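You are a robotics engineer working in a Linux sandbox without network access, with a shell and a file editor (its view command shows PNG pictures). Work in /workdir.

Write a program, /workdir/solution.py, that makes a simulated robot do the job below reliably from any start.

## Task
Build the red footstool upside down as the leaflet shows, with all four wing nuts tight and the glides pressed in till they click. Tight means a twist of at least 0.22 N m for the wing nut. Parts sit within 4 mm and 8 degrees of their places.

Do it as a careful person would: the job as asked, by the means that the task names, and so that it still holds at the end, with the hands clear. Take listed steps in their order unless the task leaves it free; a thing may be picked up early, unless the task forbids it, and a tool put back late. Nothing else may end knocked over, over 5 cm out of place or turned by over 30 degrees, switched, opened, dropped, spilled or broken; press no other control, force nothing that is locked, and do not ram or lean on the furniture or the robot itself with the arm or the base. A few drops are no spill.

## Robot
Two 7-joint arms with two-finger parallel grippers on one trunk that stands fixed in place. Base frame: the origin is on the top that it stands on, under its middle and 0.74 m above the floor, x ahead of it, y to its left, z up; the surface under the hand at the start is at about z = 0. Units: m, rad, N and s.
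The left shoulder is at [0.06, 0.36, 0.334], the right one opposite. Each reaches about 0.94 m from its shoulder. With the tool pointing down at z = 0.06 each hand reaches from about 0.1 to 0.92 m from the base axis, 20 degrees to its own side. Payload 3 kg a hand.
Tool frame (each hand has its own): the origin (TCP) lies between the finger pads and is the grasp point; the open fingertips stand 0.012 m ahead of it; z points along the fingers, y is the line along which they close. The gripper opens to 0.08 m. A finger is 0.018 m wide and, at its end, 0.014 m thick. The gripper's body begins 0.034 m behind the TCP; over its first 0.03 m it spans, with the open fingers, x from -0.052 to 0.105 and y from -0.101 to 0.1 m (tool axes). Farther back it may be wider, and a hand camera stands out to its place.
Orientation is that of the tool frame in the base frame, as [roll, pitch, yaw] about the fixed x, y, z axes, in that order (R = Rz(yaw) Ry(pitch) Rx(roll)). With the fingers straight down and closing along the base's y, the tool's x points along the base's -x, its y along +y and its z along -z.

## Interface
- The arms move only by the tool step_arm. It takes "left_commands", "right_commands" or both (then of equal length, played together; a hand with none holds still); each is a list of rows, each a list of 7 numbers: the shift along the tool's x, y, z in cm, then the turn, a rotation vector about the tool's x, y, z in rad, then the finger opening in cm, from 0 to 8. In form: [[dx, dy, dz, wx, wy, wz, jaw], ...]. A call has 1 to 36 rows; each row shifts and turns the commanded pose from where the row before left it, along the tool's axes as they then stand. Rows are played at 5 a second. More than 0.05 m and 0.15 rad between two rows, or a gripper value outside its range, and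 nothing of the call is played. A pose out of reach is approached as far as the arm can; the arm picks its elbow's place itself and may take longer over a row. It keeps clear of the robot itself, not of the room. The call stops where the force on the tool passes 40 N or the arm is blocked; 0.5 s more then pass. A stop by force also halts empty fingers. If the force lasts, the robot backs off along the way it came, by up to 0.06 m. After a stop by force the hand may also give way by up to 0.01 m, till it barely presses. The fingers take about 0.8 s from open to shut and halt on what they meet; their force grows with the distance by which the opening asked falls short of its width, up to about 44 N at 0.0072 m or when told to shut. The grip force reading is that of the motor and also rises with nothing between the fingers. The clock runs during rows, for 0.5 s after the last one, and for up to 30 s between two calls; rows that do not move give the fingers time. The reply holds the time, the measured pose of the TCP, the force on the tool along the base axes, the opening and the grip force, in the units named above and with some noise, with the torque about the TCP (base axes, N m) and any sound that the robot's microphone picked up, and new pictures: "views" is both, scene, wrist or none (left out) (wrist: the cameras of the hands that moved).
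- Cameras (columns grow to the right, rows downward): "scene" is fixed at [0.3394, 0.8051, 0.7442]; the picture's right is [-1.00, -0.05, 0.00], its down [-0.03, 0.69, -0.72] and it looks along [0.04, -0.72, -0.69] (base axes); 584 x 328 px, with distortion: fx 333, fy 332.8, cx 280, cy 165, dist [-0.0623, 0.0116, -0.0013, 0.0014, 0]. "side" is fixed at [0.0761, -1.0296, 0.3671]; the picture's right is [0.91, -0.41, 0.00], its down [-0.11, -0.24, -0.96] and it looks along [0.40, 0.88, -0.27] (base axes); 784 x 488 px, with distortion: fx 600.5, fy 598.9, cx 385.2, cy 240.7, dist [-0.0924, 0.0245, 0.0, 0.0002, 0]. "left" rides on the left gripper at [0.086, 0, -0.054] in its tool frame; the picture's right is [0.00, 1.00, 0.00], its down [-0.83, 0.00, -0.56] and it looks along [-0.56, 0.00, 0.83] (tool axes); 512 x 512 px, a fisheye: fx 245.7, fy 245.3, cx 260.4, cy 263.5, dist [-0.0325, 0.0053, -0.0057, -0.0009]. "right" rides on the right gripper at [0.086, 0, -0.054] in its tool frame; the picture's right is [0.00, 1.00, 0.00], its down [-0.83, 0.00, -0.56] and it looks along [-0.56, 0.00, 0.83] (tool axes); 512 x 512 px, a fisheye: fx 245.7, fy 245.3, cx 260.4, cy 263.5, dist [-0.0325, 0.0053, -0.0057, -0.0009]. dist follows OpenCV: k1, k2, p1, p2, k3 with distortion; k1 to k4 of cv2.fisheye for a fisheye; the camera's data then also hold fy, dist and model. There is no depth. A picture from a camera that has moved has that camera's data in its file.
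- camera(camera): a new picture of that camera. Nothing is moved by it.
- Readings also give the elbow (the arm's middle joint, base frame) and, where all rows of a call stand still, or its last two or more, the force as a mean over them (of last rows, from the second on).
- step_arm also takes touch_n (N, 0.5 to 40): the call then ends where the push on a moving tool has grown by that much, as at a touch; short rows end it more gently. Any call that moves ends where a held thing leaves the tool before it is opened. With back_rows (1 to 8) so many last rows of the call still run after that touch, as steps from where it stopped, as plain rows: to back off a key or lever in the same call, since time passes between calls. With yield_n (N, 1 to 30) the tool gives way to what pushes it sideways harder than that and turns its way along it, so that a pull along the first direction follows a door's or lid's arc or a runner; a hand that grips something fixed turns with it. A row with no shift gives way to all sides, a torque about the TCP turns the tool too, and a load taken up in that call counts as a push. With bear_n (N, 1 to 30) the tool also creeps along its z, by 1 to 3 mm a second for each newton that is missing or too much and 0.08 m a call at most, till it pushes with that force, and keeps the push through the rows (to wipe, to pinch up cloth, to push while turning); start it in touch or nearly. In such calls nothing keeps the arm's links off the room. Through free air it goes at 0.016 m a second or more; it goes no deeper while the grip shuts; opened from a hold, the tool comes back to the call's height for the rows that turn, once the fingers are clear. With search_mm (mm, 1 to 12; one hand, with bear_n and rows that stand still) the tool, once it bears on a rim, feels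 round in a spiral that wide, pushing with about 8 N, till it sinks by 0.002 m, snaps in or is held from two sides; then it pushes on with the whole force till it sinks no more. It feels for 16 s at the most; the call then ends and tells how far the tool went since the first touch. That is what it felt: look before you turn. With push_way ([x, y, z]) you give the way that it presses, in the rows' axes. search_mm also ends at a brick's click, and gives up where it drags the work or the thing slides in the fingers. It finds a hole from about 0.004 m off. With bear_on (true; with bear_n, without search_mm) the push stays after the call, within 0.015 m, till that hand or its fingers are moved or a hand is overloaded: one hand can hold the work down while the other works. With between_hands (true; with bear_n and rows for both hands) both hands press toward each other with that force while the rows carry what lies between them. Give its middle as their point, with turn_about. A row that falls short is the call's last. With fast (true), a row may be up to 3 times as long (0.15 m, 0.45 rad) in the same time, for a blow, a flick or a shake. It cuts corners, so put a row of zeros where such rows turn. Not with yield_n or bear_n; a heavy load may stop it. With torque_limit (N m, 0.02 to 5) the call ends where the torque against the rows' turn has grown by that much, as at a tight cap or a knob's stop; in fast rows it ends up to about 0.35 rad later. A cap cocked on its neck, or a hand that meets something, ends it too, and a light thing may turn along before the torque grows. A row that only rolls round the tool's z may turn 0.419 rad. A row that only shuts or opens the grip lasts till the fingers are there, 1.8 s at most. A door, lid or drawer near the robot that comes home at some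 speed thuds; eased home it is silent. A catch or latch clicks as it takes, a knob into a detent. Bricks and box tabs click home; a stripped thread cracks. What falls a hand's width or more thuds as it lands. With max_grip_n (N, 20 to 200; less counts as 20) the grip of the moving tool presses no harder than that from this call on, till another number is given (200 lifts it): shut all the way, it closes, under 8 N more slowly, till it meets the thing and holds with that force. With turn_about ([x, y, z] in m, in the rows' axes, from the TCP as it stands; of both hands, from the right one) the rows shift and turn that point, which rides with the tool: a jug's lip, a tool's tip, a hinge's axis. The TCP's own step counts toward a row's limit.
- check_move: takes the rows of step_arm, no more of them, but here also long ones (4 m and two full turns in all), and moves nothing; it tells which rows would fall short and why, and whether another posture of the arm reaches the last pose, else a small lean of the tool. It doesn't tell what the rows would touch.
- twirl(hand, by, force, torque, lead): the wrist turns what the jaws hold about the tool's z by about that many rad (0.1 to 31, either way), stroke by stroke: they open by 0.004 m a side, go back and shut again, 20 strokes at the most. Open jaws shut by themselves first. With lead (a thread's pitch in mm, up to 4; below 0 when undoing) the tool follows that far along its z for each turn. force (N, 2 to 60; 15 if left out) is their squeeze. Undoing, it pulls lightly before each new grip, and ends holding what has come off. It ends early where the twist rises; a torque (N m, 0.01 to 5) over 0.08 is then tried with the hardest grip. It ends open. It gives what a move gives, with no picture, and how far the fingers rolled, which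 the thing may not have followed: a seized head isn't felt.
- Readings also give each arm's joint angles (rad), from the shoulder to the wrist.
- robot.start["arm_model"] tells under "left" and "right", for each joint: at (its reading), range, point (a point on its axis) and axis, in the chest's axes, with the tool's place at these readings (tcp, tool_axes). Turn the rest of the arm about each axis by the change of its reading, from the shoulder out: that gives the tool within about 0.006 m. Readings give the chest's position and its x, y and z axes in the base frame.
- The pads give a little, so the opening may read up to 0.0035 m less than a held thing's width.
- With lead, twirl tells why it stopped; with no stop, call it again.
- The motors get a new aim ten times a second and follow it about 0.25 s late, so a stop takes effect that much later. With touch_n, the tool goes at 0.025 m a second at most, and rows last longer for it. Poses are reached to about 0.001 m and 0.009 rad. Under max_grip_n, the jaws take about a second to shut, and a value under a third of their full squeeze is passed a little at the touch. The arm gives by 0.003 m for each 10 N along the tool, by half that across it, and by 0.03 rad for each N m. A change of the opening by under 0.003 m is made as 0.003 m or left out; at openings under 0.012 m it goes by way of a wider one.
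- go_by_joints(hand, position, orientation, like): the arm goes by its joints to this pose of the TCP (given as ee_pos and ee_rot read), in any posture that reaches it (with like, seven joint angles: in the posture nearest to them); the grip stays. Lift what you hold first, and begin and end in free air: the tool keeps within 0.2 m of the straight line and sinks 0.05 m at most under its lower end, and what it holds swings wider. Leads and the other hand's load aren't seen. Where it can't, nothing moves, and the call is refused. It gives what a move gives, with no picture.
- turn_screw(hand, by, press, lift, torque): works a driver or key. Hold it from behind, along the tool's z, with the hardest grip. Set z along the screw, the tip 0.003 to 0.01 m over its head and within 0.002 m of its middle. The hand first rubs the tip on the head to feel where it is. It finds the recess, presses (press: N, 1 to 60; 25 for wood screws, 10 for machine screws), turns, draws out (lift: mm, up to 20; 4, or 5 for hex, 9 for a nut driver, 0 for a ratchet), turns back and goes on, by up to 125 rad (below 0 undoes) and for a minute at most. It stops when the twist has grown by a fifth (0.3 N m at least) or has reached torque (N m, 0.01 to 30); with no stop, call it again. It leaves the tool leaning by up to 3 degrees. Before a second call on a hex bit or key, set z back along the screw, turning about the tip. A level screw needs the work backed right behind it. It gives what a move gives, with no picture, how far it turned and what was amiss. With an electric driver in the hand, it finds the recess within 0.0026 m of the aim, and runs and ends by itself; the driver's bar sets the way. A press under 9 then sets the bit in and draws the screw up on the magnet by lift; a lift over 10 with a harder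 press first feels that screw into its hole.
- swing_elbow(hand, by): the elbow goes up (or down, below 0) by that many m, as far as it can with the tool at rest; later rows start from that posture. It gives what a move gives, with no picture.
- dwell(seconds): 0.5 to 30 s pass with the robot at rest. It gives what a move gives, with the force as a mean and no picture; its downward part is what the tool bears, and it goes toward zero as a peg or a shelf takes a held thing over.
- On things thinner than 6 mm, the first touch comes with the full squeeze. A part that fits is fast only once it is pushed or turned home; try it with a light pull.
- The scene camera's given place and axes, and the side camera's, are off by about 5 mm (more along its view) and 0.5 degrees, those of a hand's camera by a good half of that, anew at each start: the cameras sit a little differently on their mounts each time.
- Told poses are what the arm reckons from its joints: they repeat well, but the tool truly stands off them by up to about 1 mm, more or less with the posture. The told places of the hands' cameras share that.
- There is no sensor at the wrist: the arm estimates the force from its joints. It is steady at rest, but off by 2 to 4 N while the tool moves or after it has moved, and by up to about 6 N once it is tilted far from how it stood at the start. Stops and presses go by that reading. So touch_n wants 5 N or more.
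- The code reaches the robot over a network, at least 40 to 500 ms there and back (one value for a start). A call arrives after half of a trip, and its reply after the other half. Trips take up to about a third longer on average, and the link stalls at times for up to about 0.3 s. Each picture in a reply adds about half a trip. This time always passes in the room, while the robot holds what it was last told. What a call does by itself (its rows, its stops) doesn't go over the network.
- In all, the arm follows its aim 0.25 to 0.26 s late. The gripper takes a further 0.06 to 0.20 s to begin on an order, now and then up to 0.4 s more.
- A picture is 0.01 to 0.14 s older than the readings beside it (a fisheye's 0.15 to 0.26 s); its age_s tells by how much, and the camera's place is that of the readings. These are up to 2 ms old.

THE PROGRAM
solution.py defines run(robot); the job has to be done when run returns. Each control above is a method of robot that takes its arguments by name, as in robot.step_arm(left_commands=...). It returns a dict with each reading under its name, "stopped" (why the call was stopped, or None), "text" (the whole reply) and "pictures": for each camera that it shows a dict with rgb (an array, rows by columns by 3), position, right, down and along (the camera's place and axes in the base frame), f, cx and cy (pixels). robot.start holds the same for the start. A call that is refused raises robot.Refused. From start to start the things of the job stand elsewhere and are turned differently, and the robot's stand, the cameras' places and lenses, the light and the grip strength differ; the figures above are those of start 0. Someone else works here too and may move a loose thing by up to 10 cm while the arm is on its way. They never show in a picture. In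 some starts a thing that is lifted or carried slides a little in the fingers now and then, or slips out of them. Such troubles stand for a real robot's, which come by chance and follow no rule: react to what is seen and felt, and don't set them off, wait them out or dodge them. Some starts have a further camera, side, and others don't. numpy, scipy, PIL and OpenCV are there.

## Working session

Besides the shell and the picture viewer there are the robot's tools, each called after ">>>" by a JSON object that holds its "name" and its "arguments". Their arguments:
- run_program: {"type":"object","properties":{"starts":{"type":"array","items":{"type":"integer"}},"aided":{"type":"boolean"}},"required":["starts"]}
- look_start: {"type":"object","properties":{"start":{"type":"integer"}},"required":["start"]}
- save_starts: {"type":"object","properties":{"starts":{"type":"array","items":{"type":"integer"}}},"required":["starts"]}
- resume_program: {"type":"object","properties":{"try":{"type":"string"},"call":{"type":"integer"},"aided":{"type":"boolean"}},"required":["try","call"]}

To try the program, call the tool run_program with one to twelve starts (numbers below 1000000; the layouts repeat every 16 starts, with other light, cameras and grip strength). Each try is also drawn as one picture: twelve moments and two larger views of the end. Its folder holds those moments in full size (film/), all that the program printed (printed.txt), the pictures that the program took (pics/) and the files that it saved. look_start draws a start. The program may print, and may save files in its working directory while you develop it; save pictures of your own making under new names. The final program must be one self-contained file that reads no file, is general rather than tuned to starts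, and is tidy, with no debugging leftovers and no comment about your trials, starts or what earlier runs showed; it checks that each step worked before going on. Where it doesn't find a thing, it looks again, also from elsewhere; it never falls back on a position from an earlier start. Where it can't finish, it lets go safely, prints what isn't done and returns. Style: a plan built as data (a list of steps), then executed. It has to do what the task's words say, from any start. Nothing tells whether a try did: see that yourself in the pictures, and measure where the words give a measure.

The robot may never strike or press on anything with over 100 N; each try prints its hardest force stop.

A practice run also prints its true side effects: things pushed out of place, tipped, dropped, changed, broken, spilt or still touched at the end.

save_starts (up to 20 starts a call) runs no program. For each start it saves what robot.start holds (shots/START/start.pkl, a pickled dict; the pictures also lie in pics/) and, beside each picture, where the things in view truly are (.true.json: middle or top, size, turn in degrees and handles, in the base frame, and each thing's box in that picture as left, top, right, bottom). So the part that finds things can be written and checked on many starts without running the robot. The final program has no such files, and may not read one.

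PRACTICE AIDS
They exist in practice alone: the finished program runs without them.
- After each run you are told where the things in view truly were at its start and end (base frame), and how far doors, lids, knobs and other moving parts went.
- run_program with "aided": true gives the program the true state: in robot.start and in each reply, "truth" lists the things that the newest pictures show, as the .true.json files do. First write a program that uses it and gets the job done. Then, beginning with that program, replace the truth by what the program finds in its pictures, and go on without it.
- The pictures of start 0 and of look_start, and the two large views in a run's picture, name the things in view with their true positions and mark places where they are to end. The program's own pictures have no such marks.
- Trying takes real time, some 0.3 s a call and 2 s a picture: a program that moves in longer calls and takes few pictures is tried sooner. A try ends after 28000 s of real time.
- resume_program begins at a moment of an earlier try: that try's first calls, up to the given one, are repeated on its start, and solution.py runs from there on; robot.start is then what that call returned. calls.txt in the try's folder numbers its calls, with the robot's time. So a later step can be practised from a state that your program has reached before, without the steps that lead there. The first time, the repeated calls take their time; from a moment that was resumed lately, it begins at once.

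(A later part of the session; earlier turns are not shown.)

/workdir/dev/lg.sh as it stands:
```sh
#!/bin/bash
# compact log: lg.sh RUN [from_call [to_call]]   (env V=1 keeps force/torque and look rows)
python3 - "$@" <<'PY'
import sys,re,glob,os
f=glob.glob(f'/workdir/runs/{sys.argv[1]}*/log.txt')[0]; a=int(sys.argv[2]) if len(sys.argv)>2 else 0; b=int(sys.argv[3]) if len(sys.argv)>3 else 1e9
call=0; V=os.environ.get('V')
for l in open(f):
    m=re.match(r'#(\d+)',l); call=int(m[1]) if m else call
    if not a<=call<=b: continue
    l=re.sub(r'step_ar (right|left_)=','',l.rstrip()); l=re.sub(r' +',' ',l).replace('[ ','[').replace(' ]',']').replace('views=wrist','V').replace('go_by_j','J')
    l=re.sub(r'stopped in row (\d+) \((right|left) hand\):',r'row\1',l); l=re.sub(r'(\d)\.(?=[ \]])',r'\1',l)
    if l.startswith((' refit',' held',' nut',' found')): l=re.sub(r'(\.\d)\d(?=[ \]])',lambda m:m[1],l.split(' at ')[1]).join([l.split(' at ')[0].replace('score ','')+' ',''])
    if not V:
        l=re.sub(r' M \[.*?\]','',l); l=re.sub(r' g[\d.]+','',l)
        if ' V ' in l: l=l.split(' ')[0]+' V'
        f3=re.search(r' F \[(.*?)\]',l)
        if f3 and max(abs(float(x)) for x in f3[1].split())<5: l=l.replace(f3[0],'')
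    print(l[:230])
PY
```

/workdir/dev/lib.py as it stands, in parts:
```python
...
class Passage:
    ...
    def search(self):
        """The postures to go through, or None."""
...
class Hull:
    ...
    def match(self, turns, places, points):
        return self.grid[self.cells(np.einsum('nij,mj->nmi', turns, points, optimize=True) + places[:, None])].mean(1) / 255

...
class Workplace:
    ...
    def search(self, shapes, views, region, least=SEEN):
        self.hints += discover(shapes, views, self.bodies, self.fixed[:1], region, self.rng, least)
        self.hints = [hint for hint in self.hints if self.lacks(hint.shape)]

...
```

View /workdir/pics/tmp.png

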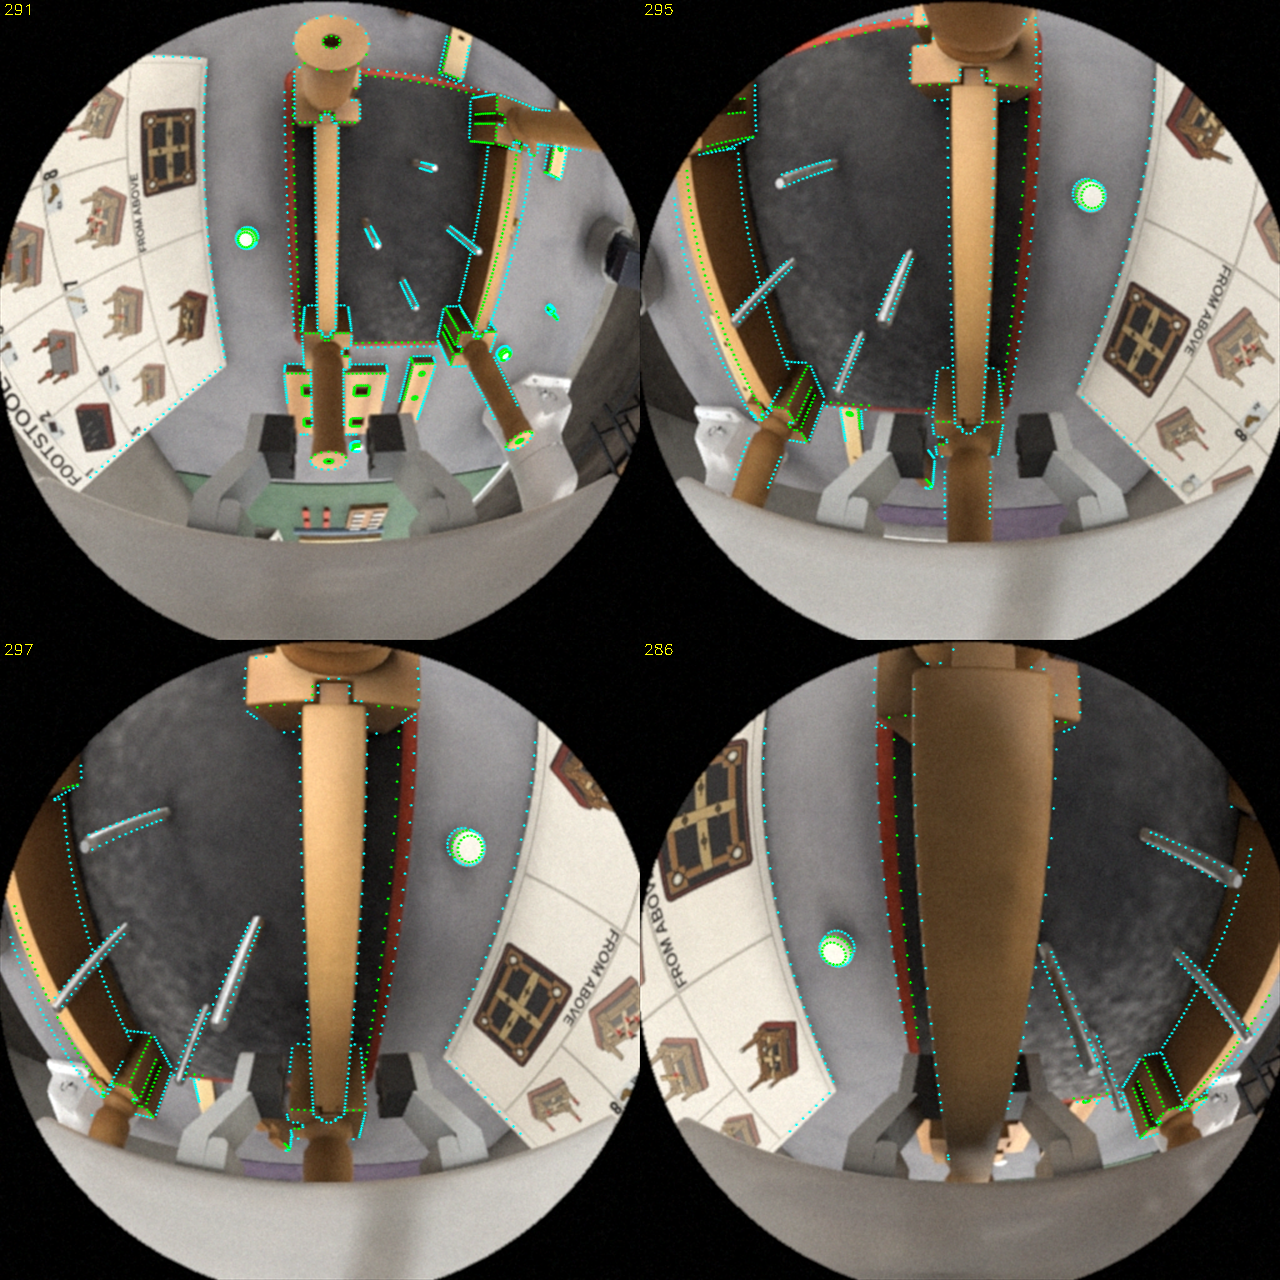

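```bash
cd /workdir; V=1 dev/lg.sh 031_start14 458 470 | cut -c1-200; echo ...;  V=1 dev/lg.sh 031_start14 500 568 | cut -c1-180 | grep -v "refit top"
```

```text
#458 t926.6 r J p [230 246.1 193.8] F [-1.3 1.7 -2.1] M [-0.24 0.05 -0.07] w13.8 g36.5
#459 t927.7 r J p [288.5 202.3 291.9] F [-1.5 2 -1.9] M [-0.32 0.06 -0.14] w13.8 g36.2
#460 t929.6 r J p [413.6 5.9 271.9] F [-2 0.6 -0.7] M [-0.12 0.09 -0.05] w13.8 g36.0
#461 t930.6 r 2 V p [413.5 6.4 271.9] F [-2 0.5 -0.7] M [-0.12 0.09 -0.04] w13.8 g35.9
 held wing nut 0.66 [413.5 7.4 259.5] yaw 42.8 tilt 0.2 moved [-0.2 0.2 0] [0.0 -0.0 -0.1]
 refit top 0.72 [371.8 5.6 -0.0] yaw -89.3 tilt 0.0 moved [-0.2 -0.9 -0.0] [0.0 0 -0.0]
#462 t931.6 r 1 p [411.7 5.3 271.7] F [-0.9 0 -1] M [-0.03 0.16 0.06] w13.8 g36.0
#463 t936.8 r 23 touch=10 p [411.3 5.2 158.3] F [-0.2 1.8 -0.5] M [-0.16 0.22 -0.15] w13.8 g35.9
#464 t937.8 r 2 V p [411.7 5.2 158.6] F [-0.2 1.9 -0.5] M [-0.16 0.22 -0.15] w13.8 g36.0
 held wing nut 0.63 [411.6 6.2 146.0] yaw 43.1 tilt 0.2 moved [0.0 0.0 0.1] [-0.0 0.0 -0.2]
 refit top 0.45 [371.9 5.6 -0] yaw -89.3 tilt 0.0 moved [0.0 0.0 -0] [-0 -0 -0.0]
#465 t938.8 r 1 touch=10 p [411.7 5.2 154.6] F [-0.7 0.6 1] M [-0.11 0.19 -0.24] w13.8 g36.1
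#466 t940.8 r 8 touch=8 p [412.1 5.6 146.6] F [-2.2 1.5 1.2] M [-0.21 -0.02 -0.13] w13.8 g36.0 row7 TOUCH
#467 t942.3 r 8 touch=7 p [412.1 5.6 147] F [-2.1 1.6 -0.4] M [-0.24 -0.04 -0.13] w13.8 g35.7 row4 TOUCH
#468 t943.4 r 1 p [412.1 5.5 146.8] F [-2 1.6 -0.2] M [-0.24 -0.03 -0.13] w22.8 g0.0
#469 t945.6 r 8 p [411.7 4.7 271.4] F [-1.7 1.7 -2.2] M [-0.16 0.09 -0.13] w22.8 g0.1
#470 t946.6 r 2 V p [411.8 4.8 271.7] F [-2.6 1.5 -3.1] M [-0.21 -0.11 -0.08] w22.8 g0.1
 refit top 0.73 [371.7 5.5 -0.0] yaw -89.3 tilt 0.0 moved [0.1 -0.1 -0.0] [0.0 0 -0.0]
 refit wing nut 0.56 [411.6 6.1 133.9] yaw 42.7 tilt 0.1 moved [0.1 0.2 0.0] [-0.0 0.0 0]
== saved s6_1 at call 470, cpu 72
-- choose wing nut: r2.6 x0 z14 p-10 w14 from [87 129 -0] to [371 63 122] (2.1s)
...
#500 t1011.3 r 8 touch=10 p [212 12.7 46] F [-2.2 2.1 1.1] M [-0.31 0.01 -0.19] w51.1 g0.0
#501 t1012.3 r 2 V p [212 12.6 45.9] F [-2.2 2.2 1.1] M [-0.31 0.02 -0.19] w51.1 g0.1
 refit wing nut 0.70 [217.5 11.3 0] yaw 77.5 tilt 0.0 moved [0.0 -0.0 0] [0 -0 -0.5]
#502 t1014.2 r 6 touch=10 p [211.8 12.7 15.6] F [-1.3 0.7 -0.8] M [-0.08 0.02 -0.07] w51.1 g0.0
#503 t1015.2 r 1 p [211.8 12.7 15.6] F [-1.3 0.6 -0.8] M [-0.08 0.01 -0.07] w33.8 g36.0
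#504 t1016.8 r 5 p [212.3 12 80.9] F [-1 -0.6 -1.5] M [-0.13 0.08 -0.12] w33.8 g36.4
#505 t1017.8 r 2 V p [212.1 12.7 81] F [-1.1 -1.9 -0.9] M [-0.01 0.08 -0.09] w33.8 g36.0
 held wing nut 0.42 [217.9 11.5 65.7] yaw 77.5 tilt 0.0 moved [-0.2 0.1 -0.1] [-0.0 -0.0 0.1]
#506 t1025.0 r J p [252.3 15.3 200.7] F [-2.3 0.5 -3.1] M [-0.29 -0.1 -0.05] w33.8 g35.8
#507 t1028.0 r J p [491.6 41.2 425.3] F [-1.9 -0.7 -2.3] M [-0.15 -0.14 -0.12] w33.8 g36.1
#508 Joints REFUSED it found no way there; nothing moved [0.33 -0.07 0.5 1.99 -0.39 0.99 -1.17] [-0.73 0.34 1.78 2.25 -0.45 1.26 -3.32]
#509 t1030.8 r J p [443.1 35.5 386] F [-1.7 1.2 -1.9] M [-0.24 0.09 -0.16] w33.8 g35.3
#510 t1033.5 r J p [332 10.2 274.6] F [-1.9 0.6 -2] M [-0.2 0.1 0.02] w33.8 g36.0
#511 t1034.5 r 2 V p [332.1 10.2 274.5] F [-0.1 0.3 -1.7] M [-0.16 0.28 -0.04] w33.8 g35.7
 held wing nut 0.49 [331.9 4.2 259.4] yaw -5.1 tilt 0.0 moved [-0.0 0.2 -0.2] [0.0 0.1 -0.0]
#512 t1035.5 r 1 p [331.9 11.2 274.5] F [-1 0.6 -2.2] M [-0.19 0.14 -0.04] w33.8 g35.8
#513 t1040.7 r 23 touch=10 p [331.8 11.1 161.9] F [-1.7 2.2 -0.1] M [-0.23 -0.04 0] w33.8 g36.0
#514 t1041.7 r 2 V p [331.8 11.1 161.9] F [-1.7 2.1 -0.1] M [-0.23 -0.04 0.01] w33.8 g36.0
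 held wing nut 0.41 [331.7 5.2 146.9] yaw -5.2 tilt 0.1 moved [0.0 0.0 -0.1] [-0.0 0.1 0.0]
#515 t1043.0 r 2 touch=10 p [333.2 8.5 158] F [-1.3 1.6 -1.1] M [-0.13 0.09 0.07] w33.8 g35.4
#516 t1044.0 r 1 touch=10 p [332.1 6.9 157.2] F [-1.9 0.1 -0.5] M [-0.01 0 -0.02] w33.8 g36.0
#517 t1045.4 r 8 touch=8 p [332.4 7.1 153.2] F [-0.9 1.5 1.4] M [-0.12 0.05 0.05] w33.8 g35.8 row4 TOUCH
#518 t1047.7 r 8 touch=7 p [332.4 6.7 159.8] F [-0.3 1.1 -2.6] M [-0.2 0.19 -0.03] w33.8 g35.9
#519 t1048.5 r 1 p [332.6 6.9 157.6] F [-0.6 0.5 -1.5] M [-0.12 0.17 0] w33.8 g36.0
#520 t1049.5 r 2 V p [332.6 6.9 157.6] F [-0.6 0.6 -1.4] M [-0.13 0.16 0.01] w33.8 g36.2
 held wing nut 0.54 [332.5 1.1 142.7] yaw -5.8 tilt 0.2 moved [0.1 -0.0 -0.0] [-0.0 0.1 0.0]
#521 t1050.5 r 1 touch=10 p [332.4 6.8 156.4] F [0.1 -0.2 -1.3] M [-0.02 0.17 -0.1] w33.8 g36.6
#522 t1051.9 r 8 touch=8 p [332.6 7.2 153.1] F [-2.5 -1.1 -1.1] M [0.03 0.06 0.04] w33.8 g35.9 row4 TOUCH
#523 t1054.2 r 8 touch=7 p [332.5 6.7 159.5] F [0.3 0.7 -2.7] M [-0.2 0.19 -0.1] w33.8 g36.3
#524 t1055.0 r 1 p [332.7 6.8 157.3] F [0.1 1.2 -2.5] M [-0.26 0.16 -0.02] w33.8 g36.2
#525 t1056.0 r 2 V p [332.7 6.7 157.4] F [0.1 1.1 -2.6] M [-0.27 0.16 -0.02] w33.8 g36.3
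 held wing nut 0.49 [332.5 1.1 142.4] yaw -5.8 tilt 0.1 moved [0.2 -0.0 0.0] [0.0 0.0 -0.0]
#526 t1057.0 r 1 touch=10 p [334.1 6.9 156.2] F [-0.9 0.8 -2.5] M [-0.27 0.06 -0.03] w33.8 g35.6
#527 t1058.4 r 8 touch=8 p [334.3 7.1 153.3] F [-0.6 2.8 -0.4] M [-0.33 0.11 0.02] w33.8 g35.8 row4 TOUCH
#528 t1060.6 r 8 touch=7 p [334.5 6.7 159.5] F [-2.8 2.4 -1.9] M [-0.4 -0.06 0] w33.8 g35.7
#529 t1061.4 r 1 p [334.2 6.8 157.5] F [-2.2 2.2 -0.7] M [-0.35 -0.01 0.06] w33.8 g36.5
#530 t1062.4 r 2 V p [334.3 6.7 157.6] F [-2.3 2.1 -0.7] M [-0.33 -0.02 0.06] w33.8 g36.2
 held wing nut 0.42 [334.3 1.5 142.5] yaw -5.6 tilt 0.1 moved [0.3 0.0 0] [0.0 0.1 -0.1]
#531 t1063.5 r 1 touch=10 p [331.6 6.3 156.2] F [-0.8 1.1 -0.6] M [-0.17 0.21 0] w33.8 g35.3
#532 t1065.1 r 8 touch=8 p [331.5 6.7 153.1] F [-1.5 1.7 -0.6] M [-0.27 0.06 0.09] w33.8 g35.8 row5 TOUCH
#533 t1067.3 r 8 touch=7 p [331.7 7 159.5] F [-0.3 0.4 -0.7] M [-0.12 0.13 -0.02] w33.8 g36.0
#534 t1068.1 r 1 p [331.5 6.9 157.4] F [-0.7 -0.2 0.4] M [0.01 0.12 0.04] w33.8 g36.8
#535 t1069.1 r 2 V p [331.5 6.8 157.5] F [-0.6 -0.2 0.3] M [0 0.13 0.03] w33.8 g35.9
 held wing nut 0.51 [331.6 1.6 142.6] yaw -5.6 tilt 0.3 moved [-0.0 0.1 -0.1] [0.0 0.1 -0.0]
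#536 t1070.2 r 1 touch=10 p [333.3 8.2 156.1] F [-2.7 0.5 0.9] M [-0.04 -0.04 0.15] w33.8 g36.1
#537 t1071.8 r 8 touch=8 p [333.5 8 153.1] F [-2.4 1 1.2] M [-0.08 -0.02 0] w33.8 g36.0 row5 TOUCH
#538 t1074.0 r 8 touch=7 p [333.3 8 159.4] F [-2.7 0.1 -2.1] M [-0.11 -0.01 0.02] w33.8 g36.3
#539 t1074.8 r 1 p [333.3 8.4 157.3] F [-1.8 1.5 -1.9] M [-0.26 0.05 0.1] w33.8 g36.0
#540 t1075.8 r 2 V p [333.3 8.3 157.3] F [-1.9 1.4 -1.9] M [-0.25 0.04 0.09] w33.8 g35.8
 held wing nut 0.57 [333.3 3.1 142.7] yaw -5.6 tilt 0.1 moved [0 -0.1 -0.2] [0.0 0.0 0.0]
#541 t1076.8 r 1 touch=10 p [332.7 5.8 156.4] F [-0.8 0.6 -2.4] M [-0.28 0.25 -0.01] w33.8 g35.9
#542 t1078.3 r 8 touch=8 p [332.1 5.8 153.2] F [-1.7 -0.7 0.1] M [-0.04 -0.02 -0.04] w33.8 g36.1 row4 TOUCH
#543 t1080.6 r 8 touch=7 p [332 6.1 159.4] F [-1.3 0.1 -2.5] M [-0.14 0.06 -0.04] w33.8 g36.2
#544 t1081.4 r 1 p [331.8 6 157.4] F [-0.9 0.9 -1.4] M [-0.24 0.16 -0.08] w33.8 g36.1
#545 t1082.4 r 2 V p [331.8 6 157.4] F [-1 0.9 -1.3] M [-0.24 0.16 -0.09] w33.8 g35.9
 held wing nut 0.51 [331.9 1.1 142.8] yaw -5.5 tilt 0.1 moved [0.3 0.1 -0.1] [0.0 -0.0 -0.0]
!! TROUBLE the stool is not where it was < action set_in insert sight see_base
#546 t1084.8 r 8 p [332.2 6.3 274.8] F [-1.7 0 -2.4] M [-0.11 0.16 -0.08] w33.8 g35.7
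#547 t1085.8 r 2 V p [332.2 6.4 274.6] F [-1.7 -0.1 -2.3] M [-0.1 0.15 -0.07] w33.8 g35.6
 held wing nut 0.60 [332.5 1.4 260.2] yaw -5.5 tilt 0.1 moved [-0.1 0.1 -0.1] [-0.0 0.1 -0.0]
-- review [331.8 6 157.4]
#548 t1088.6 r J p [262.4 125.5 320] F [-1.4 0 -2] M [-0.14 0.03 0.03] w33.8 g36.5
#549 t1089.6 r 2 V p [262.4 125.4 320] F [-1.2 -0.1 -1.9] M [-0.13 0.05 0.03] w33.8 g36.0
#550 t1091.8 r J p [332.3 37.6 240.1] F [-2.9 1.9 0.2] M [-0.26 0.07 0] w33.8 g36.5
#551 t1092.8 r 2 V p [332.2 37.6 240.1] F [-2.9 1.9 0.1] M [-0.26 0.07 0] w33.8 g35.5
#552 t1096.6 r J p [504.7 197.6 459.7] F [-3 -1.8 -2.2] M [-0.07 -0.17 -0.22] w33.8 g35.5
#553 t1098.4 r J p [426.6 92.1 316.3] F [-1 1 -2.1] M [-0.36 -0.09 -0.24] w33.8 g35.7
#554 t1100.1 r J p [370.8 -82.3 376.4] F [-3.9 1.3 -2.2] M [-0.36 -0.16 0.33] w33.8 g35.8
#555 t1102.6 r J p [347.6 -21.9 239.5] F [-2.5 1.3 -2.4] M [-0.21 0.08 -0.05] w33.8 g36.0
#556 t1103.6 r 2 V p [347.5 -21.8 239.5] F [-2.6 1.3 -2.5] M [-0.21 0.06 -0.06] w33.8 g36.3
 hints []
-- choose wing nut: r0.3 x-1 z14 p-16 w35 held to [331 4 134] (0.1s)
#557 t1106.5 r J p [335.8 5.1 273.2] F [-0.5 1.5 -1.8] M [-0.1 0.28 -0.04] w33.8 g36.0
#558 t1107.5 r 2 V p [335.9 5 273.3] F [-0.5 1.5 -1.8] M [-0.1 0.29 -0.03] w33.8 g36.1
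 held wing nut 0.52 [331.5 4.0 258.6] yaw -89.6 tilt 0.2 moved [0.6 0.0 0.1] [-0.0 -0.0 0.0]
#559 t1108.5 r 1 p [335.9 5.1 273.2] F [-1.4 1.3 -1.2] M [-0.06 0.27 -0.01] w33.8 g35.7
#560 t1113.8 r 23 touch=10 p [334.6 5.5 161.5] F [-0.8 0.5 0.2] M [-0.07 0.18 0.06] w33.8 g36.1
#561 t1114.6 r 1 touch=10 p [336.3 4.8 160.4] F [-1.8 1.7 -0.2] M [-0.19 0.19 0.03] w33.8 g35.9
#562 t1115.6 r 2 V p [336.3 4.9 160.5] F [-1.6 1.7 -0.2] M [-0.18 0.2 0.03] w33.8 g36.5
 held wing nut 0.61 [331.9 3.9 145.9] yaw -89.1 tilt 0.2 moved [-0.1 0.0 -0.1] [-0.0 0.1 0.0]
#563 t1116.7 r 1 touch=10 p [336.4 4.8 156.3] F [-0.3 0.7 -0.9] M [-0.11 0.35 0.13] w33.8 g35.7
#564 t1118.9 r 8 touch=8 p [337.1 4.6 149.1] F [-1 -0.7 0.1] M [0.03 0.19 -0.02] w33.8 g35.8 row8 TOUCH
#565 t1120.0 r 8 touch=7 p [337 4.6 149.2] F [-1.2 -0.1 -0.5] M [-0.02 0.17 -0.05] w33.8 g35.9 row3 TOUCH
#566 t1121.5 r 1 p [336.5 4.4 149.3] F [-0.8 0.4 0.7] M [-0.09 0.15 -0.04] w42.8 g0.0
#567 t1123.8 r 8 p [336.1 4.6 273.7] F [-2.3 0.4 -1.9] M [-0.03 0.08 -0.01] w42.8 g0.2
#568 t1124.8 r 2 V p [336.1 4.6 273.5] F [-2.4 0.3 -2] M [-0.02 0.07 -0.01] w42.8 g0.1
 refit wing nut 0.67 [331.8 4.0 133.9] yaw -89.5 tilt 0.2 moved [0.0 0.0 -0.0] [0.0 -0.2 -0.3]
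== saved s6_3 at call 568, cpu 91
-- choose wing nut: l3.5 x0 z16 p30 w14 from [272 453 -0] to [373 -53 122] (4.5s)
```

```bash
cd /workdir; V=1 dev/lg.sh 031_start14 652 725 | cut -c1-170
```

```text
#652 t1270.1 l J p [356.9 -37.6 264.3] F [0.5 1.5 0.9] M [-0.16 -0.07 0.03] w0.0 g27.7
-- prepare l0.0 y-179 p7 n12 (1.7s)
#653 t1271.1 l 2 V p [357 -37.6 264.2] F [0.2 2.5 0.6] M [-0.26 -0.04 0.05] w0.0 g28.4
 refit top 0.97 [372.3 4.8 0.0] yaw -89.2 tilt 0.0 moved [0.2 -0.6 0.0] [-0.0 -0 -0.0]
#654 t1272.2 l 1 p [355.9 -37.8 264.2] F [1.3 3 1.5] M [-0.29 0.06 -0.01] w0.0 g28.0
#655 t1273.2 l 2 V p [356 -37.8 264.3] F [1.3 3 1.4] M [-0.29 0.06 0.02] w0.0 g28.0
 refit top 0.97 [372.3 5.0 0.0] yaw -89.2 tilt 0.0 moved [-0.1 0.0 0.0] [-0.0 0 0.0]
#656 t1274.2 l 1 p [356 -37.8 264.3] F [1.4 3 1.4] M [-0.29 0.07 0] w0.0 g28.0
#657 t1278.4 l 18 touch=10 p [356.7 -37.5 174.2] F [0.7 1.3 1.9] M [-0.12 0.04 0.13] w0.0 g28.5
#658 t1279.4 l 2 V p [356.6 -37.5 174.1] F [0.6 1.4 1.9] M [-0.12 0.03 0.13] w0.0 g28.0
 refit top 0.94 [372.5 4.9 -0.0] yaw -89.2 tilt 0.0 moved [0.0 0.1 -0.0] [0.0 0 0]
 nut wing nut 0.55 [373.3 -52.9 122.4] yaw -88.6 tilt 0.0 moved [-0.1 -0.5 0.3] [0.0 0.1 -179.3]
#659 t1281.8 l 7 touch=10 p [391.1 -37.9 168.8] F [0.5 1.6 0.9] M [-0.18 0.04 0.02] w0.0 g28.5
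#660 t1283.6 l 6 touch=10 p [391.4 -37.4 140] F [2.1 1.8 0.6] M [-0.17 0.23 0.02] w0.0 g28.3
#661 t1284.6 l 1 touch=10 p [389.8 -37.8 138.4] F [0.9 1 1.8] M [-0.08 0.15 0.03] w0.0 g27.9
#662 t1298.3 l 36 touch=10 p [383.7 -74.4 138.8] F [4.9 3.9 1] M [-0.19 0.27 -0.17] w0.0 g28.3
#663 t1303.2 l 12 touch=10 p [389.7 -37.9 138.2] F [1 6 0.5] M [-0.45 0.24 -0.05] w0.0 g27.8
#664 t1304.4 l 3 p [389.2 -37.8 168.6] F [2.5 1.7 -0.7] M [-0.08 0.2 -0.09] w0.0 g28.2
#665 t1305.2 l 1 p [390.6 -37.8 168.7] F [0 1.4 0] M [-0.09 -0.01 -0.14] w0.0 g27.9
#666 t1307.2 l 7 touch=10 p [356.4 -38.1 174] F [1 1.7 -0.7] M [0 0.05 -0.13] w0.0 g28.1
#667 t1308.2 l 2 V p [356.7 -38.1 173.9] F [1 1.7 -0.7] M [-0.02 0.05 -0.12] w0.0 g27.7
 refit top 0.96 [372.5 5.1 -0.0] yaw -89.2 tilt 0.0 moved [-0.1 0.0 -0.0] [0.0 -0 -0.0]
 nut wing nut 0.45 [373.2 -52.6 120.5] yaw -3.3 tilt 0.0 moved [-0.3 -0.1 -1.9] [0.0 0.0 85.3]
#668 t1310.8 l 8 touch=10 p [363.3 -74.4 168.4] F [1 1.9 1.1] M [-0.06 0.05 -0.05] w0.0 g28.4
#669 t1312.6 l 6 touch=10 p [363.3 -74.1 139.1] F [0.4 3.2 0.6] M [-0.33 0.01 0.05] w0.0 g28.0
#670 t1314.2 l 36 touch=10 p [357.1 -65 138.8] F [0.9 1.7 0.3] M [-0.16 0.11 -0.1] w0.0 g28.0 row3 TOUCH
#671 t1315.3 l 2 p [359.5 -71.9 138.6] F [1.6 3.2 -0.2] M [-0.28 0.18 -0.14] w0.0 g27.7
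#672 t1317.7 l 5 touch=10 p [362.7 -31.9 138.7] F [-4 0 0.3] M [-0.31 -0.15 -0.07] w0.0 g28.7
#673 t1318.9 l 3 p [363.2 -30.8 169.1] F [-0.8 1 0.6] M [0.03 -0.1 -0.14] w0.0 g28.6
#674 t1320.1 l 3 touch=10 p [356.9 -37.4 174.1] F [1.8 3 0.3] M [-0.2 0.13 0.03] w0.0 g28.1
#675 t1321.1 l 2 V p [356.9 -37.4 174.1] F [1.9 3 0.3] M [-0.18 0.12 0.02] w0.0 g27.9
 refit top 0.96 [372.5 5.4 -0.0] yaw -89.2 tilt 0.0 moved [-0.2 -0.0 -0.0] [0.0 0 -0.0]
 nut wing nut 0.64 [373.2 -52.4 119.7] yaw -95.1 tilt 0.0 moved [-0.0 0.1 -0.7] [0.0 -0.0 -91.8]
#676 t1324.1 l 10 touch=10 p [390.3 -67.9 168.6] F [1 1.9 0.1] M [-0.25 0.17 -0.01] w0.0 g28.6
#677 t1326.0 l 6 touch=10 p [390.8 -68.2 138.8] F [1.3 0.8 2.1] M [-0.06 0.05 -0.08] w0.0 g28.2
#678 t1339.3 l 36 touch=10 p [362.6 -75 139.3] F [2.3 1.4 -0.1] M [0.02 0.23 -0.13] w0.0 g28.2
#679 t1344.5 l 12 touch=10 p [391.4 -68.3 139] F [0.6 2.9 0.8] M [-0.32 0.08 -0.11] w0.0 g28.2
#680 t1345.7 l 3 p [390.5 -68.1 168.9] F [2.7 2.2 -1.4] M [-0.12 0.19 -0.22] w0.0 g28.1
#681 t1348.3 l 10 touch=10 p [357.1 -37.8 174.4] F [2.1 2.1 0.5] M [-0.09 0.23 -0.02] w0.0 g27.4
#682 t1349.3 l 2 V p [357.1 -37.9 174.3] F [2 2 0.5] M [-0.1 0.21 -0.03] w0.0 g27.9
 refit top 0.96 [372.4 5.0 -0.0] yaw -89.2 tilt 0.0 moved [0.3 -0.0 -0.0] [0.0 0 0.0]
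 nut wing nut 0.58 [373 -52.6 117.1] yaw -61.9 tilt 0.0 moved [0.2 -0.1 -2.6] [-0.0 0.0 33.2]
#683 t1351.6 l 7 touch=10 p [357 -68.6 169.4] F [1.5 2.9 0.2] M [-0.16 0.22 -0.06] w0.0 g27.9
#684 t1353.4 l 6 touch=10 p [357.4 -69 139.5] F [0.2 1.8 1.5] M [-0.1 -0.06 0] w0.0 g27.9
#685 t1354.2 l 1 touch=10 p [356 -67.8 138.7] F [0.9 1 -0.5] M [0.11 -0.01 -0.08] w0.0 g28.2
#686 t1357.1 l 36 touch=10 p [366.4 -31.5 138.1] F [1.6 2.9 0.5] M [-0.25 0.16 -0.02] w0.0 g27.5 row6 TOUCH
#687 t1358.2 l 2 p [358.2 -33.9 138.3] F [1.1 2.8 0.2] M [-0.2 0.14 0.02] w0.0 g27.8
#688 t1359.8 l 5 touch=10 p [369.3 -31.9 138] F [0.5 1.7 0.8] M [-0.03 0.02 -0.06] w0.0 g27.9 row3 TOUCH
#689 t1360.8 l 2 p [358.4 -33.5 139] F [1.9 2.5 1.6] M [-0.09 0.2 0] w0.0 g28.0
#690 t1362.0 l 3 p [358.7 -32.9 169.5] F [1.8 3.1 -0.7] M [-0.17 0.18 -0.03] w0.0 g27.7
#691 t1363.0 l 2 V p [358.7 -33.1 169.3] F [1.8 3.2 -0.5] M [-0.17 0.16 -0.04] w0.0 g27.6
 refit top 0.95 [373.4 4.8 -0.0] yaw -88.9 tilt 0.0 moved [0.2 0.9 -0.0] [0.0 0.0 0.3]
 nut wing nut 0.55 [374.4 -52.9 116.7] yaw 46.1 tilt 0.0 moved [0.9 1.1 -0.3] [-0.0 -0.0 107.9]
#692 t1365.4 l 6 p [357.4 -32.9 265.2] F [0.8 2.9 -0.9] M [-0.19 0.03 -0.24] w0.0 g27.9
#693 t1366.2 l 1 p [359 -34 264.5] F [0.3 3.2 0.2] M [-0.2 0.05 -0.05] w0.0 g27.9
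#694 t1368.1 l 1 p [358.8 -33.9 264.3] F [0.3 3.1 0.2] M [-0.2 0.05 -0.04] w42.3 g0.1
#695 t1369.7 l J p [374.8 -53.2 258.6] F [1.4 3.3 1.2] M [-0.28 0.14 -0.08] w42.3 g0.0
-- prepare l0.0 y171 p0 n4 (0.5s)
#696 t1370.7 l 2 V p [374.8 -53.1 258.7] F [1.4 3.3 1.2] M [-0.29 0.16 -0.1] w42.3 g0.1
 refit top 0.97 [373.4 4.4 -0.0] yaw -88.9 tilt 0.0 moved [0.3 -0 -0.0] [0.0 0 -0]
#697 t1371.6 l 1 p [374.8 -53.1 258.7] F [1.4 3.3 1.2] M [-0.3 0.14 -0.09] w42.3 g0.1
#698 t1372.7 l 2 V p [374.8 -53.1 258.7] F [1.4 3.3 1.2] M [-0.3 0.15 -0.08] w42.3 g0.1
 refit top 0.97 [373.4 4.4 -0.0] yaw -88.9 tilt 0.0 moved [0.0 -0.0 -0.0] [0 0.0 -0.0]
#699 t1373.6 l 1 p [374.8 -53.1 258.7] F [1.4 3.3 1.2] M [-0.3 0.15 -0.1] w42.3 g0.1
#700 t1378.0 l 19 touch=10 p [374.4 -54.1 169.5] F [1.4 -0.1 1.2] M [0.1 0.11 -0.08] w42.3 g0.0
#701 t1379.0 l 2 V p [374.5 -54 169.8] F [1.4 -0.1 1.2] M [0.1 0.09 -0.08] w42.3 g0.0
 refit top 0.97 [373.4 4.9 -0.1] yaw -88.9 tilt 0.0 moved [-0.4 0 -0.1] [0.0 0.0 0.0]
 nut wing nut 0.60 [374.4 -52.8 116.7] yaw 46.6 tilt 0.0 moved [0.3 0.3 -0.0] [-0.0 0.0 0.5]
#702 t1381.7 l 8 touch=10 p [375 -53.5 135] F [1.5 1.6 0.3] M [-0.07 0.12 0.09] w42.3 g0.0
#703 t1382.5 l 1 touch=10 p [374.3 -52.7 133.1] F [2.6 1.1 0.9] M [-0.16 0.3 -0.09] w42.3 g0.1
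#704 t1383.7 l 3 p [374.3 -52.6 133.2] F [2.6 1.2 1] M [-0.16 0.29 -0.08] w42.3 g0.0
#705 t1384.9 l 1 p [374.3 -53 133.2] F [1.5 0.2 0.9] M [-0.29 0.25 0.01] w13.6 g35.9
#706 t1386.1 l 3 p [374.3 -53 133.2] F [1.3 0 1.1] M [-0.32 0.26 -0.03] w13.6 g36.2
#707 t1387.3 l 3 p [374.3 -53 133.2] F [1.4 -0.5 0.9] M [-0.34 0.27 -0.05] w13.6 g35.7
#708 t1388.5 l 3 p [374.3 -53 133.2] F [2 -2.6 -0.4] M [0.07 0.11 -0.01] w13.6 g36.0
#709 t1389.7 l 3 p [374.3 -53 133.2] F [0.5 -2.1 1.5] M [-0.2 0.02 0.02] w13.6 g35.9
#710 t1391.0 l 3 p [374.3 -53 133.2] F [1.4 -0.4 2] M [-0.43 -0.04 -0.07] w13.6 g35.7
#711 t1392.2 l 3 p [374.3 -53 133.2] F [1.7 -2.7 0.4] M [-0.29 0.13 0.15] w13.6 g37.0
#712 t1393.3 l 3 p [374.2 -53 133.2] F [2.9 -4.4 1.7] M [-0.09 0.29 0.06] w13.6 g35.7
#713 t1394.5 l 3 p [374.2 -53 133.2] F [1.1 -1.6 0.3] M [-0.23 0.13 0.14] w13.6 g36.2
#714 t1395.8 l 3 p [374.2 -53 133.2] F [2 -3.3 1.3] M [-0.17 0.14 0.09] w13.6 g35.9
#715 t1397.0 l 3 p [374.2 -53 133.2] F [3.5 -2.4 0.1] M [-0.09 0.34 0.13] w13.6 g36.1
#716 t1398.2 l 3 p [374.1 -52.9 133.2] F [4.1 -5.2 1.2] M [-0.24 0.24 0.18] w13.6 g36.1
#717 t1400.2 l 1 p [374.1 -52.9 133.1] F [2 1.2 1.2] M [-0.19 0.21 -0.02] w41.6 g0.0
#718 t1401.6 l 4 p [374 -52.4 167.7] F [1.7 0.9 -1.3] M [-0.05 0.13 -0.12] w41.6 g0.0
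#719 t1402.4 l 1 p [375.1 -53.2 169.4] F [1.1 1.5 0.7] M [-0.2 0.26 -0.17] w41.6 g0.0
#720 t1403.4 l 2 V p [375 -53.3 169.3] F [1.1 1.5 0.7] M [-0.21 0.26 -0.17] w41.6 g0.1
 refit top 0.93 [373.4 5.0 -0.1] yaw -88.9 tilt 0.0 moved [-0.1 -0.0 -0.1] [0.0 -0 -0.0]
 nut wing nut 0.51 [374.5 -52.5 116.4] yaw 3.7 tilt 0.0 moved [0.2 0.1 -0.3] [0.0 0 -42.9]
#721 t1405.5 l 6 p [374.9 -53 259.4] F [1.1 0.6 -1.3] M [-0.14 0.03 -0.13] w41.6 g0.0
#722 t1412.5 l J p [374.4 -52.8 259.8] F [0.8 0.3 1.1] M [0.02 0.03 -0.08] w41.6 g0.1
-- prepare l2.8 y-99 p-10 n2 (4.7s)
#723 t1413.5 l 2 V p [374.4 -52.8 259.7] F [0.8 0.4 1.1] M [0.03 0.01 -0.06] w41.6 g0.1
 refit top 0.62 [373.3 5.0 -0.0] yaw -88.9 tilt 0.0 moved [0 -0.0 -0.0] [0.0 0.0 0.0]
#724 t1414.5 l 1 p [374.4 -52.8 259.8] F [0.8 0.4 1.1] M [0.02 0.02 -0.08] w41.6 g0.0
#725 t1415.5 l 2 V p [374.4 -52.8 259.8] F [0.8 0.4 1.1] M [0.02 0.02 -0.08] w41.6 g0.0
 refit top 0.60 [373.2 5.0 -0.0] yaw -88.9 tilt 0.0 moved [0 -0.0 -0.0] [0.0 0 0.0]
```

```bash
cd /workdir; cat > dev/nutlog.sh <<'EOF'
#!/bin/bash
# nutlog.sh RUN from to : nut work only (Mz series per stroke)
V=1 /workdir/dev/lg.sh "$@" | python3 -c "
import sys,re
row=[]
def flush():
    global row
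    if row: print('   Mz/w:',' '.join(row)); row=[]
for l in sys.stdin:
    l=l.rstrip()
    m=re.match(r'#(\d+) t\S+ [lr] 3 p .* M \[(.*?)\] w(\S+)',l)
    if m and float(m[3])>5: row.append(m[2].split()[2]+'/'+m[3]); continue
    if l.startswith(('--','!!','==',' nut')) or 'TOUCH' in l or re.search(r' 36 touch',l): flush(); print(l[:150])
flush()"
EOF
chmod +x dev/nutlog.sh; dev/nutlog.sh 031_start14 722 1010
```

```text
-- prepare l2.8 y-99 p-10 n2 (4.7s)
!! TROUBLE the stool is not where it was < close_in <lambda> _see_nut see_nut see_base
 nut wing nut 0.51 [374.5 -52.5 116.5] yaw 3.7 tilt 0.0 moved [0.0 0.0 0.0] [-0 0.0 -0]
-- review [374.7 -52.8 170.1]
-- prepare l0.0 y-179 p7 n12 (1.9s)
 nut wing nut 0.41 [374.3 -52.7 116.4] yaw 4.9 tilt 0.0 moved [0.2 0.0 -0.1] [-0.0 -0.0 1.2]
#748 t1457.5 l 36 touch=10 p [391.4 -37.3 138.3] F [1.6 3.9 2.6] M [-0.16 0.32 -0.17] w0.0 g27.9 row5 TOUCH
#750 t1459.6 l 5 touch=10 p [391.8 -37.8 138.3] F [2.9 2.1 0.6] M [-0.23 0.35 -0.09] w0.0 g28.4 row2 TOUCH
 nut wing nut 0.59 [374.6 -55.4 116.7] yaw 2.9 tilt 0.0 moved [0.0 -2.6 0.2] [-0.0 -0.0 -1.9]
-- prepare l2.1 y76 p20 n3 (4.5s)
 nut wing nut 0.65 [374.8 -56.0 117.0] yaw 3.8 tilt 0.0 moved [-0.2 0.5 -0.0] [0.0 0.0 1.0]
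   Mz/w: -0.16/42.1 -0.01/33.4 -0.01/33.4 0.17/33.6 0.15/33.6 0.05/33.6 -0.03/33.8 0.05/33.8 0.16/33.8
 nut wing nut 0.69 [374.9 -56.1 116.6] yaw -3.1 tilt 0.0 moved [0.1 -0.1 -0.3] [0.0 0.0 -6.9]
-- prepare l2.1 y76 p20 n3 (3.8s)
 nut wing nut 0.67 [375.0 -55.9 116.5] yaw -4.1 tilt 0.0 moved [-0.4 0.3 -0.4] [0.0 -0.0 -1.0]
   Mz/w: -0.09/41.6 -0.13/32.7 -0.05/32.7 0.15/32.7 0.07/32.7 0.21/32.7 0.23/32.9 0.24/33.1 0.12/33.6
 nut wing nut 0.63 [374.7 -56.0 116.6] yaw -17.8 tilt 0.0 moved [-0.3 -0.1 0.1] [-0.0 0.0 -13.6]
-- prepare r2.1 y79 p20 n3 (4.8s)
 nut wing nut 0.60 [373.6 -56.2 116.2] yaw -19.3 tilt 0.0 moved [-0.0 -0.2 -0.4] [-0 -0.0 -1.5]
   Mz/w: -0.06/42.8 0.29/29.7 0.45/29.4 0.47/29.2
 nut wing nut 0.52 [371.6 -55.5 116.3] yaw -34.2 tilt 0.0 moved [-2.2 0.0 0.1] [-0 0.0 -14.8]
== saved s7_1 at call 827, cpu 139
-- prepare r0.0 y-179 p7 n12 (0.2s)
 nut wing nut 0.39 [371.6 60.3 122.7] yaw 29.8 tilt 0.0 moved [-0.3 -0.5 0.6] [0.0 -0.0 -0.7]
#840 t1621.3 r 36 touch=10 p [389 75.9 139.3] F [-3.8 2 -1] M [-0.19 -0.09 -0.21] w0.0 g26.8
 nut wing nut 0.58 [371.4 60.6 120.2] yaw -90.1 tilt 0.0 moved [0.0 0.3 -2.4] [0.0 -0.0 -119.8]
#847 t1648.0 r 36 touch=10 p [360.3 38.6 139] F [0.5 1.8 -2] M [-0.25 0.28 -0.07] w0.0 g26.8
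 nut wing nut 0.56 [371.6 60.4 117.4] yaw -68.2 tilt 0.0 moved [0.2 0.1 -2.7] [-0.0 -0 21.8]
#854 t1666.3 r 36 touch=10 p [388.4 68.2 138.6] F [-0.8 0.6 -1.2] M [-0.11 0.11 -0.22] w0.0 g27.0 row10 TOUCH
#856 t1669.1 r 5 touch=10 p [387.6 66.3 138.5] F [-1.1 1.6 -2.3] M [-0.26 -0.07 -0.16] w0.0 g27.2 row3 TOUCH
 nut wing nut 0.48 [371.3 57.4 116.7] yaw -41.7 tilt 0.0 moved [2.7 -1.4 -0.7] [0.0 -0.0 26.5]
-- prepare r1.1 y-102 p20 n3 (1.8s)
 nut wing nut 0.47 [371.5 57.0 116.3] yaw -42.1 tilt 0.0 moved [0.7 0.0 -0.5] [-0.0 0 -0.4]
   Mz/w: -0.12/41.6 -0.03/13.6 -0.02/13.6 0.01/13.8 -0.01/13.8 0.05/13.8 0.1/13.8 0.17/13.8 0.31/13.8
 nut wing nut 0.51 [371.7 56.6 116.4] yaw -75.2 tilt 0.0 moved [0.4 -0.1 0.1] [0.0 0.0 -33.1]
-- prepare r1.0 y154 p-0 n4 (2.7s)
 nut wing nut 0.57 [370.7 57.5 116.8] yaw -74.6 tilt 0.0 moved [-0.8 -0.2 0.4] [0 -0.0 0.6]
   Mz/w: -0.04/41.9 0.06/33.4 -0.08/33.4 0.17/33.6 0.13/33.8 0.12/33.8 0.18/33.8 0.07/33.6 -0.01/33.4 -0.24/32.7 -0.26/32.2 -0.28/31.5
 nut wing nut 0.57 [371.3 57.7 116.4] yaw -75.1 tilt 0.0 moved [-0.0 0.5 -0.4] [0.0 0.0 -0.5]
-- prepare r1.0 y153 p0 n4 (2.6s)
 nut wing nut 0.57 [370.7 57.6 116.4] yaw -75.5 tilt 0.0 moved [0.0 -0.1 0.0] [-0 -0 -0.3]
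   Mz/w: -0.2/42.6 -0.01/33.4 -0.06/33.4 0.22/33.4 0.05/33.8 0.03/33.8 0.05/33.8 0.25/33.6 -0.01/33.4 -0.14/32.7 -0.15/32.2 -0.19/31.5
 nut wing nut 0.58 [371.1 57.8 116.5] yaw -75.9 tilt 0.0 moved [-0.0 0.4 0.0] [0 -0 -0.4]
-- prepare r1.0 y154 p0 n4 (2.0s)
 nut wing nut 0.56 [371.0 57.9 116.0] yaw -74.5 tilt 0.0 moved [1.8 -0.3 -0.5] [0.0 0.0 1.2]
   Mz/w: -0.13/42.6 -0.14/33.4 -0.08/33.4 0.22/33.4 0.13/33.8 0.06/33.8 0.16/33.8 0.22/33.6 -0.03/33.4 -0.06/32.7 -0.16/32.2 -0.18/31.5
 nut wing nut 0.65 [371.3 58.1 116.4] yaw -76.6 tilt 0.1 moved [-0.1 0.3 0.4] [-0.0 -0.0 -2.0]
-- prepare r0.0 y-179 p7 n12 (0.2s)
 nut wing nut 0.50 [371.1 57.5 116.2] yaw -72.4 tilt 0.0 moved [0.4 0.0 -0.2] [0.0 0.0 4.1]
#974 t1850.8 r 36 touch=10 p [357.4 77.8 138.9] F [-3 0.6 -1] M [-0.23 0.03 -0.09] w0.0 g28.1 row5 TOUCH
#976 t1853.0 r 5 touch=10 p [358.3 79.2 138.2] F [-2.4 -0.3 -0.4] M [-0.06 -0.06 -0.17] w0.0 g27.6 row3 TOUCH
 nut wing nut 0.58 [375.8 59.6 116.3] yaw -75.3 tilt 0.0 moved [-0.5 5.0 0.0] [-0.0 -0.0 -2.8]
-- prepare r1.0 y158 p-0 n4 (2.6s)
 nut wing nut 0.62 [375.8 60.1 116.2] yaw -76.7 tilt 0.0 moved [0.5 -0.0 -0.0] [0.0 -0.0 -1.4]
   Mz/w: -0.02/41.9 -0.07/33.6 -0.02/33.6 0.06/33.8 -0.01/33.8 0.12/33.8 0.22/33.6 0.07/33.4 -0.1/32.7 -0.12/32.2 -0.19/31.5 -0.3/30.6
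 nut wing nut 0.60 [376.1 60.2 116.3] yaw -78.0 tilt 0.1 moved [0.0 0.3 0.1] [-0.0 -0.0 -1.2]
-- prepare r1.0 y155 p-0 n4 (2.1s)
```

```bash
cd /workdir; dev/lg.sh 031_start14 568 590 | cut -c1-200 | head -40; echo; V=1 dev/lg.sh 031_start5 167 178 | cut -c1-200; grep -h REFUSED runs/031*/log.txt | wc -l; grep -h "OTHER POSTURE" runs/031*/log.txt | wc -l; grep -h go_by runs/031*/log.txt | wc -l
```

```text
#568 V
 refit top 0.89 [371.7 4.6 -0] yaw -89.2 tilt 0.0 moved [-0.1 -0.0 -0] [0 -0 -0.0]
 refit wing nut 0.67 [331.8 4.0 133.9] yaw -89.5 tilt 0.2 moved [0.0 0.0 -0.0] [0.0 -0.2 -0.3]
== saved s6_3 at call 568, cpu 91
-- choose wing nut: l3.5 x0 z16 p30 w14 from [272 453 -0] to [373 -53 122] (4.5s)
#569 t1130.8 l 1 p [61.7 356.5 1064.2] w29.2
#570 t1132.9 r J p [321 5.4 767.5] w42.8
#571 t1135.0 r J p [61 -357.7 1064.1] w42.8
#572 t1137.8 l J p [412.9 103.1 808.5] w29.2
#573 t1140.7 l J p [598.6 340.6 403] w29.2
#574 Joints REFUSED it found no way there; nothing moved [-0.33 0.04 0.57 1.87 -0.56 1.49 -0.06] [-2.03 0.91 1.49 2.83 -1.16 1.39 0.41]
#575 t1143.5 l J p [427.5 480.9 171.9] w29.2
#576 Joints REFUSED it found no way there; nothing moved [-1.28 0.51 1.21 2.26 -0.75 1.62 0.09] [-2.03 0.91 1.49 2.83 -1.16 1.39 0.41]
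#577 t1145.5 l J p [332.9 484.8 180.2] w29.2
#578 Joints REFUSED it found no way there; nothing moved [-1.88 0.63 1.67 2.54 -0.77 1.62 0.12] [-2.03 0.91 1.49 2.83 -1.16 1.39 0.41]
#579 t1147.1 l J p [280.1 465 174.3] w29.2
#580 Joints REFUSED it found no way there; nothing moved [-2.21 0.93 1.86 2.78 -0.9 1.62 0.29] [-2.03 0.91 1.49 2.83 -1.16 1.39 0.41]
#581 Joints REFUSED it found no way there; nothing moved [-2.21 0.93 1.86 2.78 -0.9 1.62 0.29] [-2.03 0.91 1.49 2.83 -1.16 1.39 0.41]
#582 Joints REFUSED it found no way there; nothing moved [-2.21 0.93 1.86 2.78 -0.9 1.62 0.29] [-2.03 0.91 1.49 2.83 -1.16 1.39 0.41]
!! TROUBLE the left arm finds no free path < action set_in take travel follow_path
-- review [280.1 465 174.3]
#583 t1152.2 l J p [399.6 395.3 320.7] w29.2
#584 V
#585 t1159.7 l J p [280.4 603.6 320.4] w29.2
#586 V
#587 t1163.2 l J p [400 534.3 320] w29.2
#588 V
 refit wing nut 0.84 [271.2 453.4 -0] yaw -11.3 tilt 0.0 moved [-0.6 0.2 -0] [-0 0 0.3]
 refit glide 0.68 [292.7 520.4 0.0] yaw -77.3 tilt 0.0 moved [-0.1 -0.3 -0] [-0 0 0]
 refit glide 0.77 [382.6 432.8 0.0] yaw -19.4 tilt 0.0 moved [-0.2 -0.0 -0] [-0 0 0]
 refit holder bar 0.93 [300.4 320.3 -0.0] yaw -90.1 tilt 0.0 moved [0.1 -0.2 -0.0] [-0 -0 0.0]
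 hints []
-- choose wing nut: l3.0 x0 z15 p-20 w14 from [271 453 -0] to [373 -53 122] (2.3s)
#589 Joints REFUSED it found no way there; nothing moved [-0.31 -0.5 -0.15 2.6 -0.09 1.04 -3.01] [0.88 -1.47 -1.68 2.91 -1.5 1.76 -2.69]
#590 t1169.9 l J p [276.3 549.3 307.9] w29.2

#167 t335.9 r 1 p [433.2 -5.4 285] F [-1.5 -0.7 -0.8] M [0.14 -0.01 -0.16] w31.7 g0.0
#168 t338.5 r J p [514.1 -113.9 272] F [0.1 -0.2 -1.5] M [0.19 0.1 -0.16] w31.7 g0.0
#169 t340.4 r J p [527.8 -156.3 112.2] F [1.8 -0.5 0.6] M [0.16 0.09 0.05] w31.7 g0.1
#170 t341.4 r 2 V p [527.6 -155.9 112.5] F [1.8 -0.5 0.7] M [0.16 0.1 0.04] w31.7 g0.0
 refit long rail 0.85 [532.9 -115.3 0] yaw 82.9 tilt 0.1 moved [-1.6 0.0 0.0] [0 0 0.1]
#171 t343.7 r 8 touch=10 p [527.4 -158.1 77.7] F [1.2 0 -0.2] M [0.12 0.15 -0.04] w31.7 g0.1
#172 t344.7 r 2 V p [527.4 -158.1 77.8] F [1.2 0 -0.3] M [0.12 0.16 -0.04] w31.7 g0.0
 refit long rail 0.88 [532.8 -115 0.0] yaw 82.9 tilt 0.1 moved [0.3 0.1 0.0] [-0 0 -0]
#173 t346.6 r 6 touch=10 p [528 -158 47.8] F [1.9 -1.1 0.6] M [0.16 0.11 0.06] w31.7 g0.0
#174 t347.6 r 1 p [528 -158 47.8] F [1.6 -0.8 0.6] M [0.19 0.11 0.05] w15.6 g35.3
#175 t349.0 r 5 p [527 -157.6 103.2] F [2 -1.1 -2.1] M [0.4 -0.04 -0.1] w0.0 g28.6 row5 the held thing left the tool
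!! TROUBLE the long rail slipped out of the fingers < rise reach move play check_hold
#176 t349.8 r 1 p [526.9 -157.5 111.8] F [0.8 -0.6 -1.4] M [0.31 0.03 -0.12] w0.0 g27.5
-- review [527 -157.6 103.2]
#177 t351.7 r J p [518.3 -168.7 191.2] F [1.6 -1.2 -2.3] M [0.35 0.02 -0.13] w0.0 g27.7
#178 t353.2 r J p [537.7 -144.8 251] F [0.8 -0.7 -2.4] M [0.18 0.05 -0.17] w0.0 g27.9
19
7
478
```

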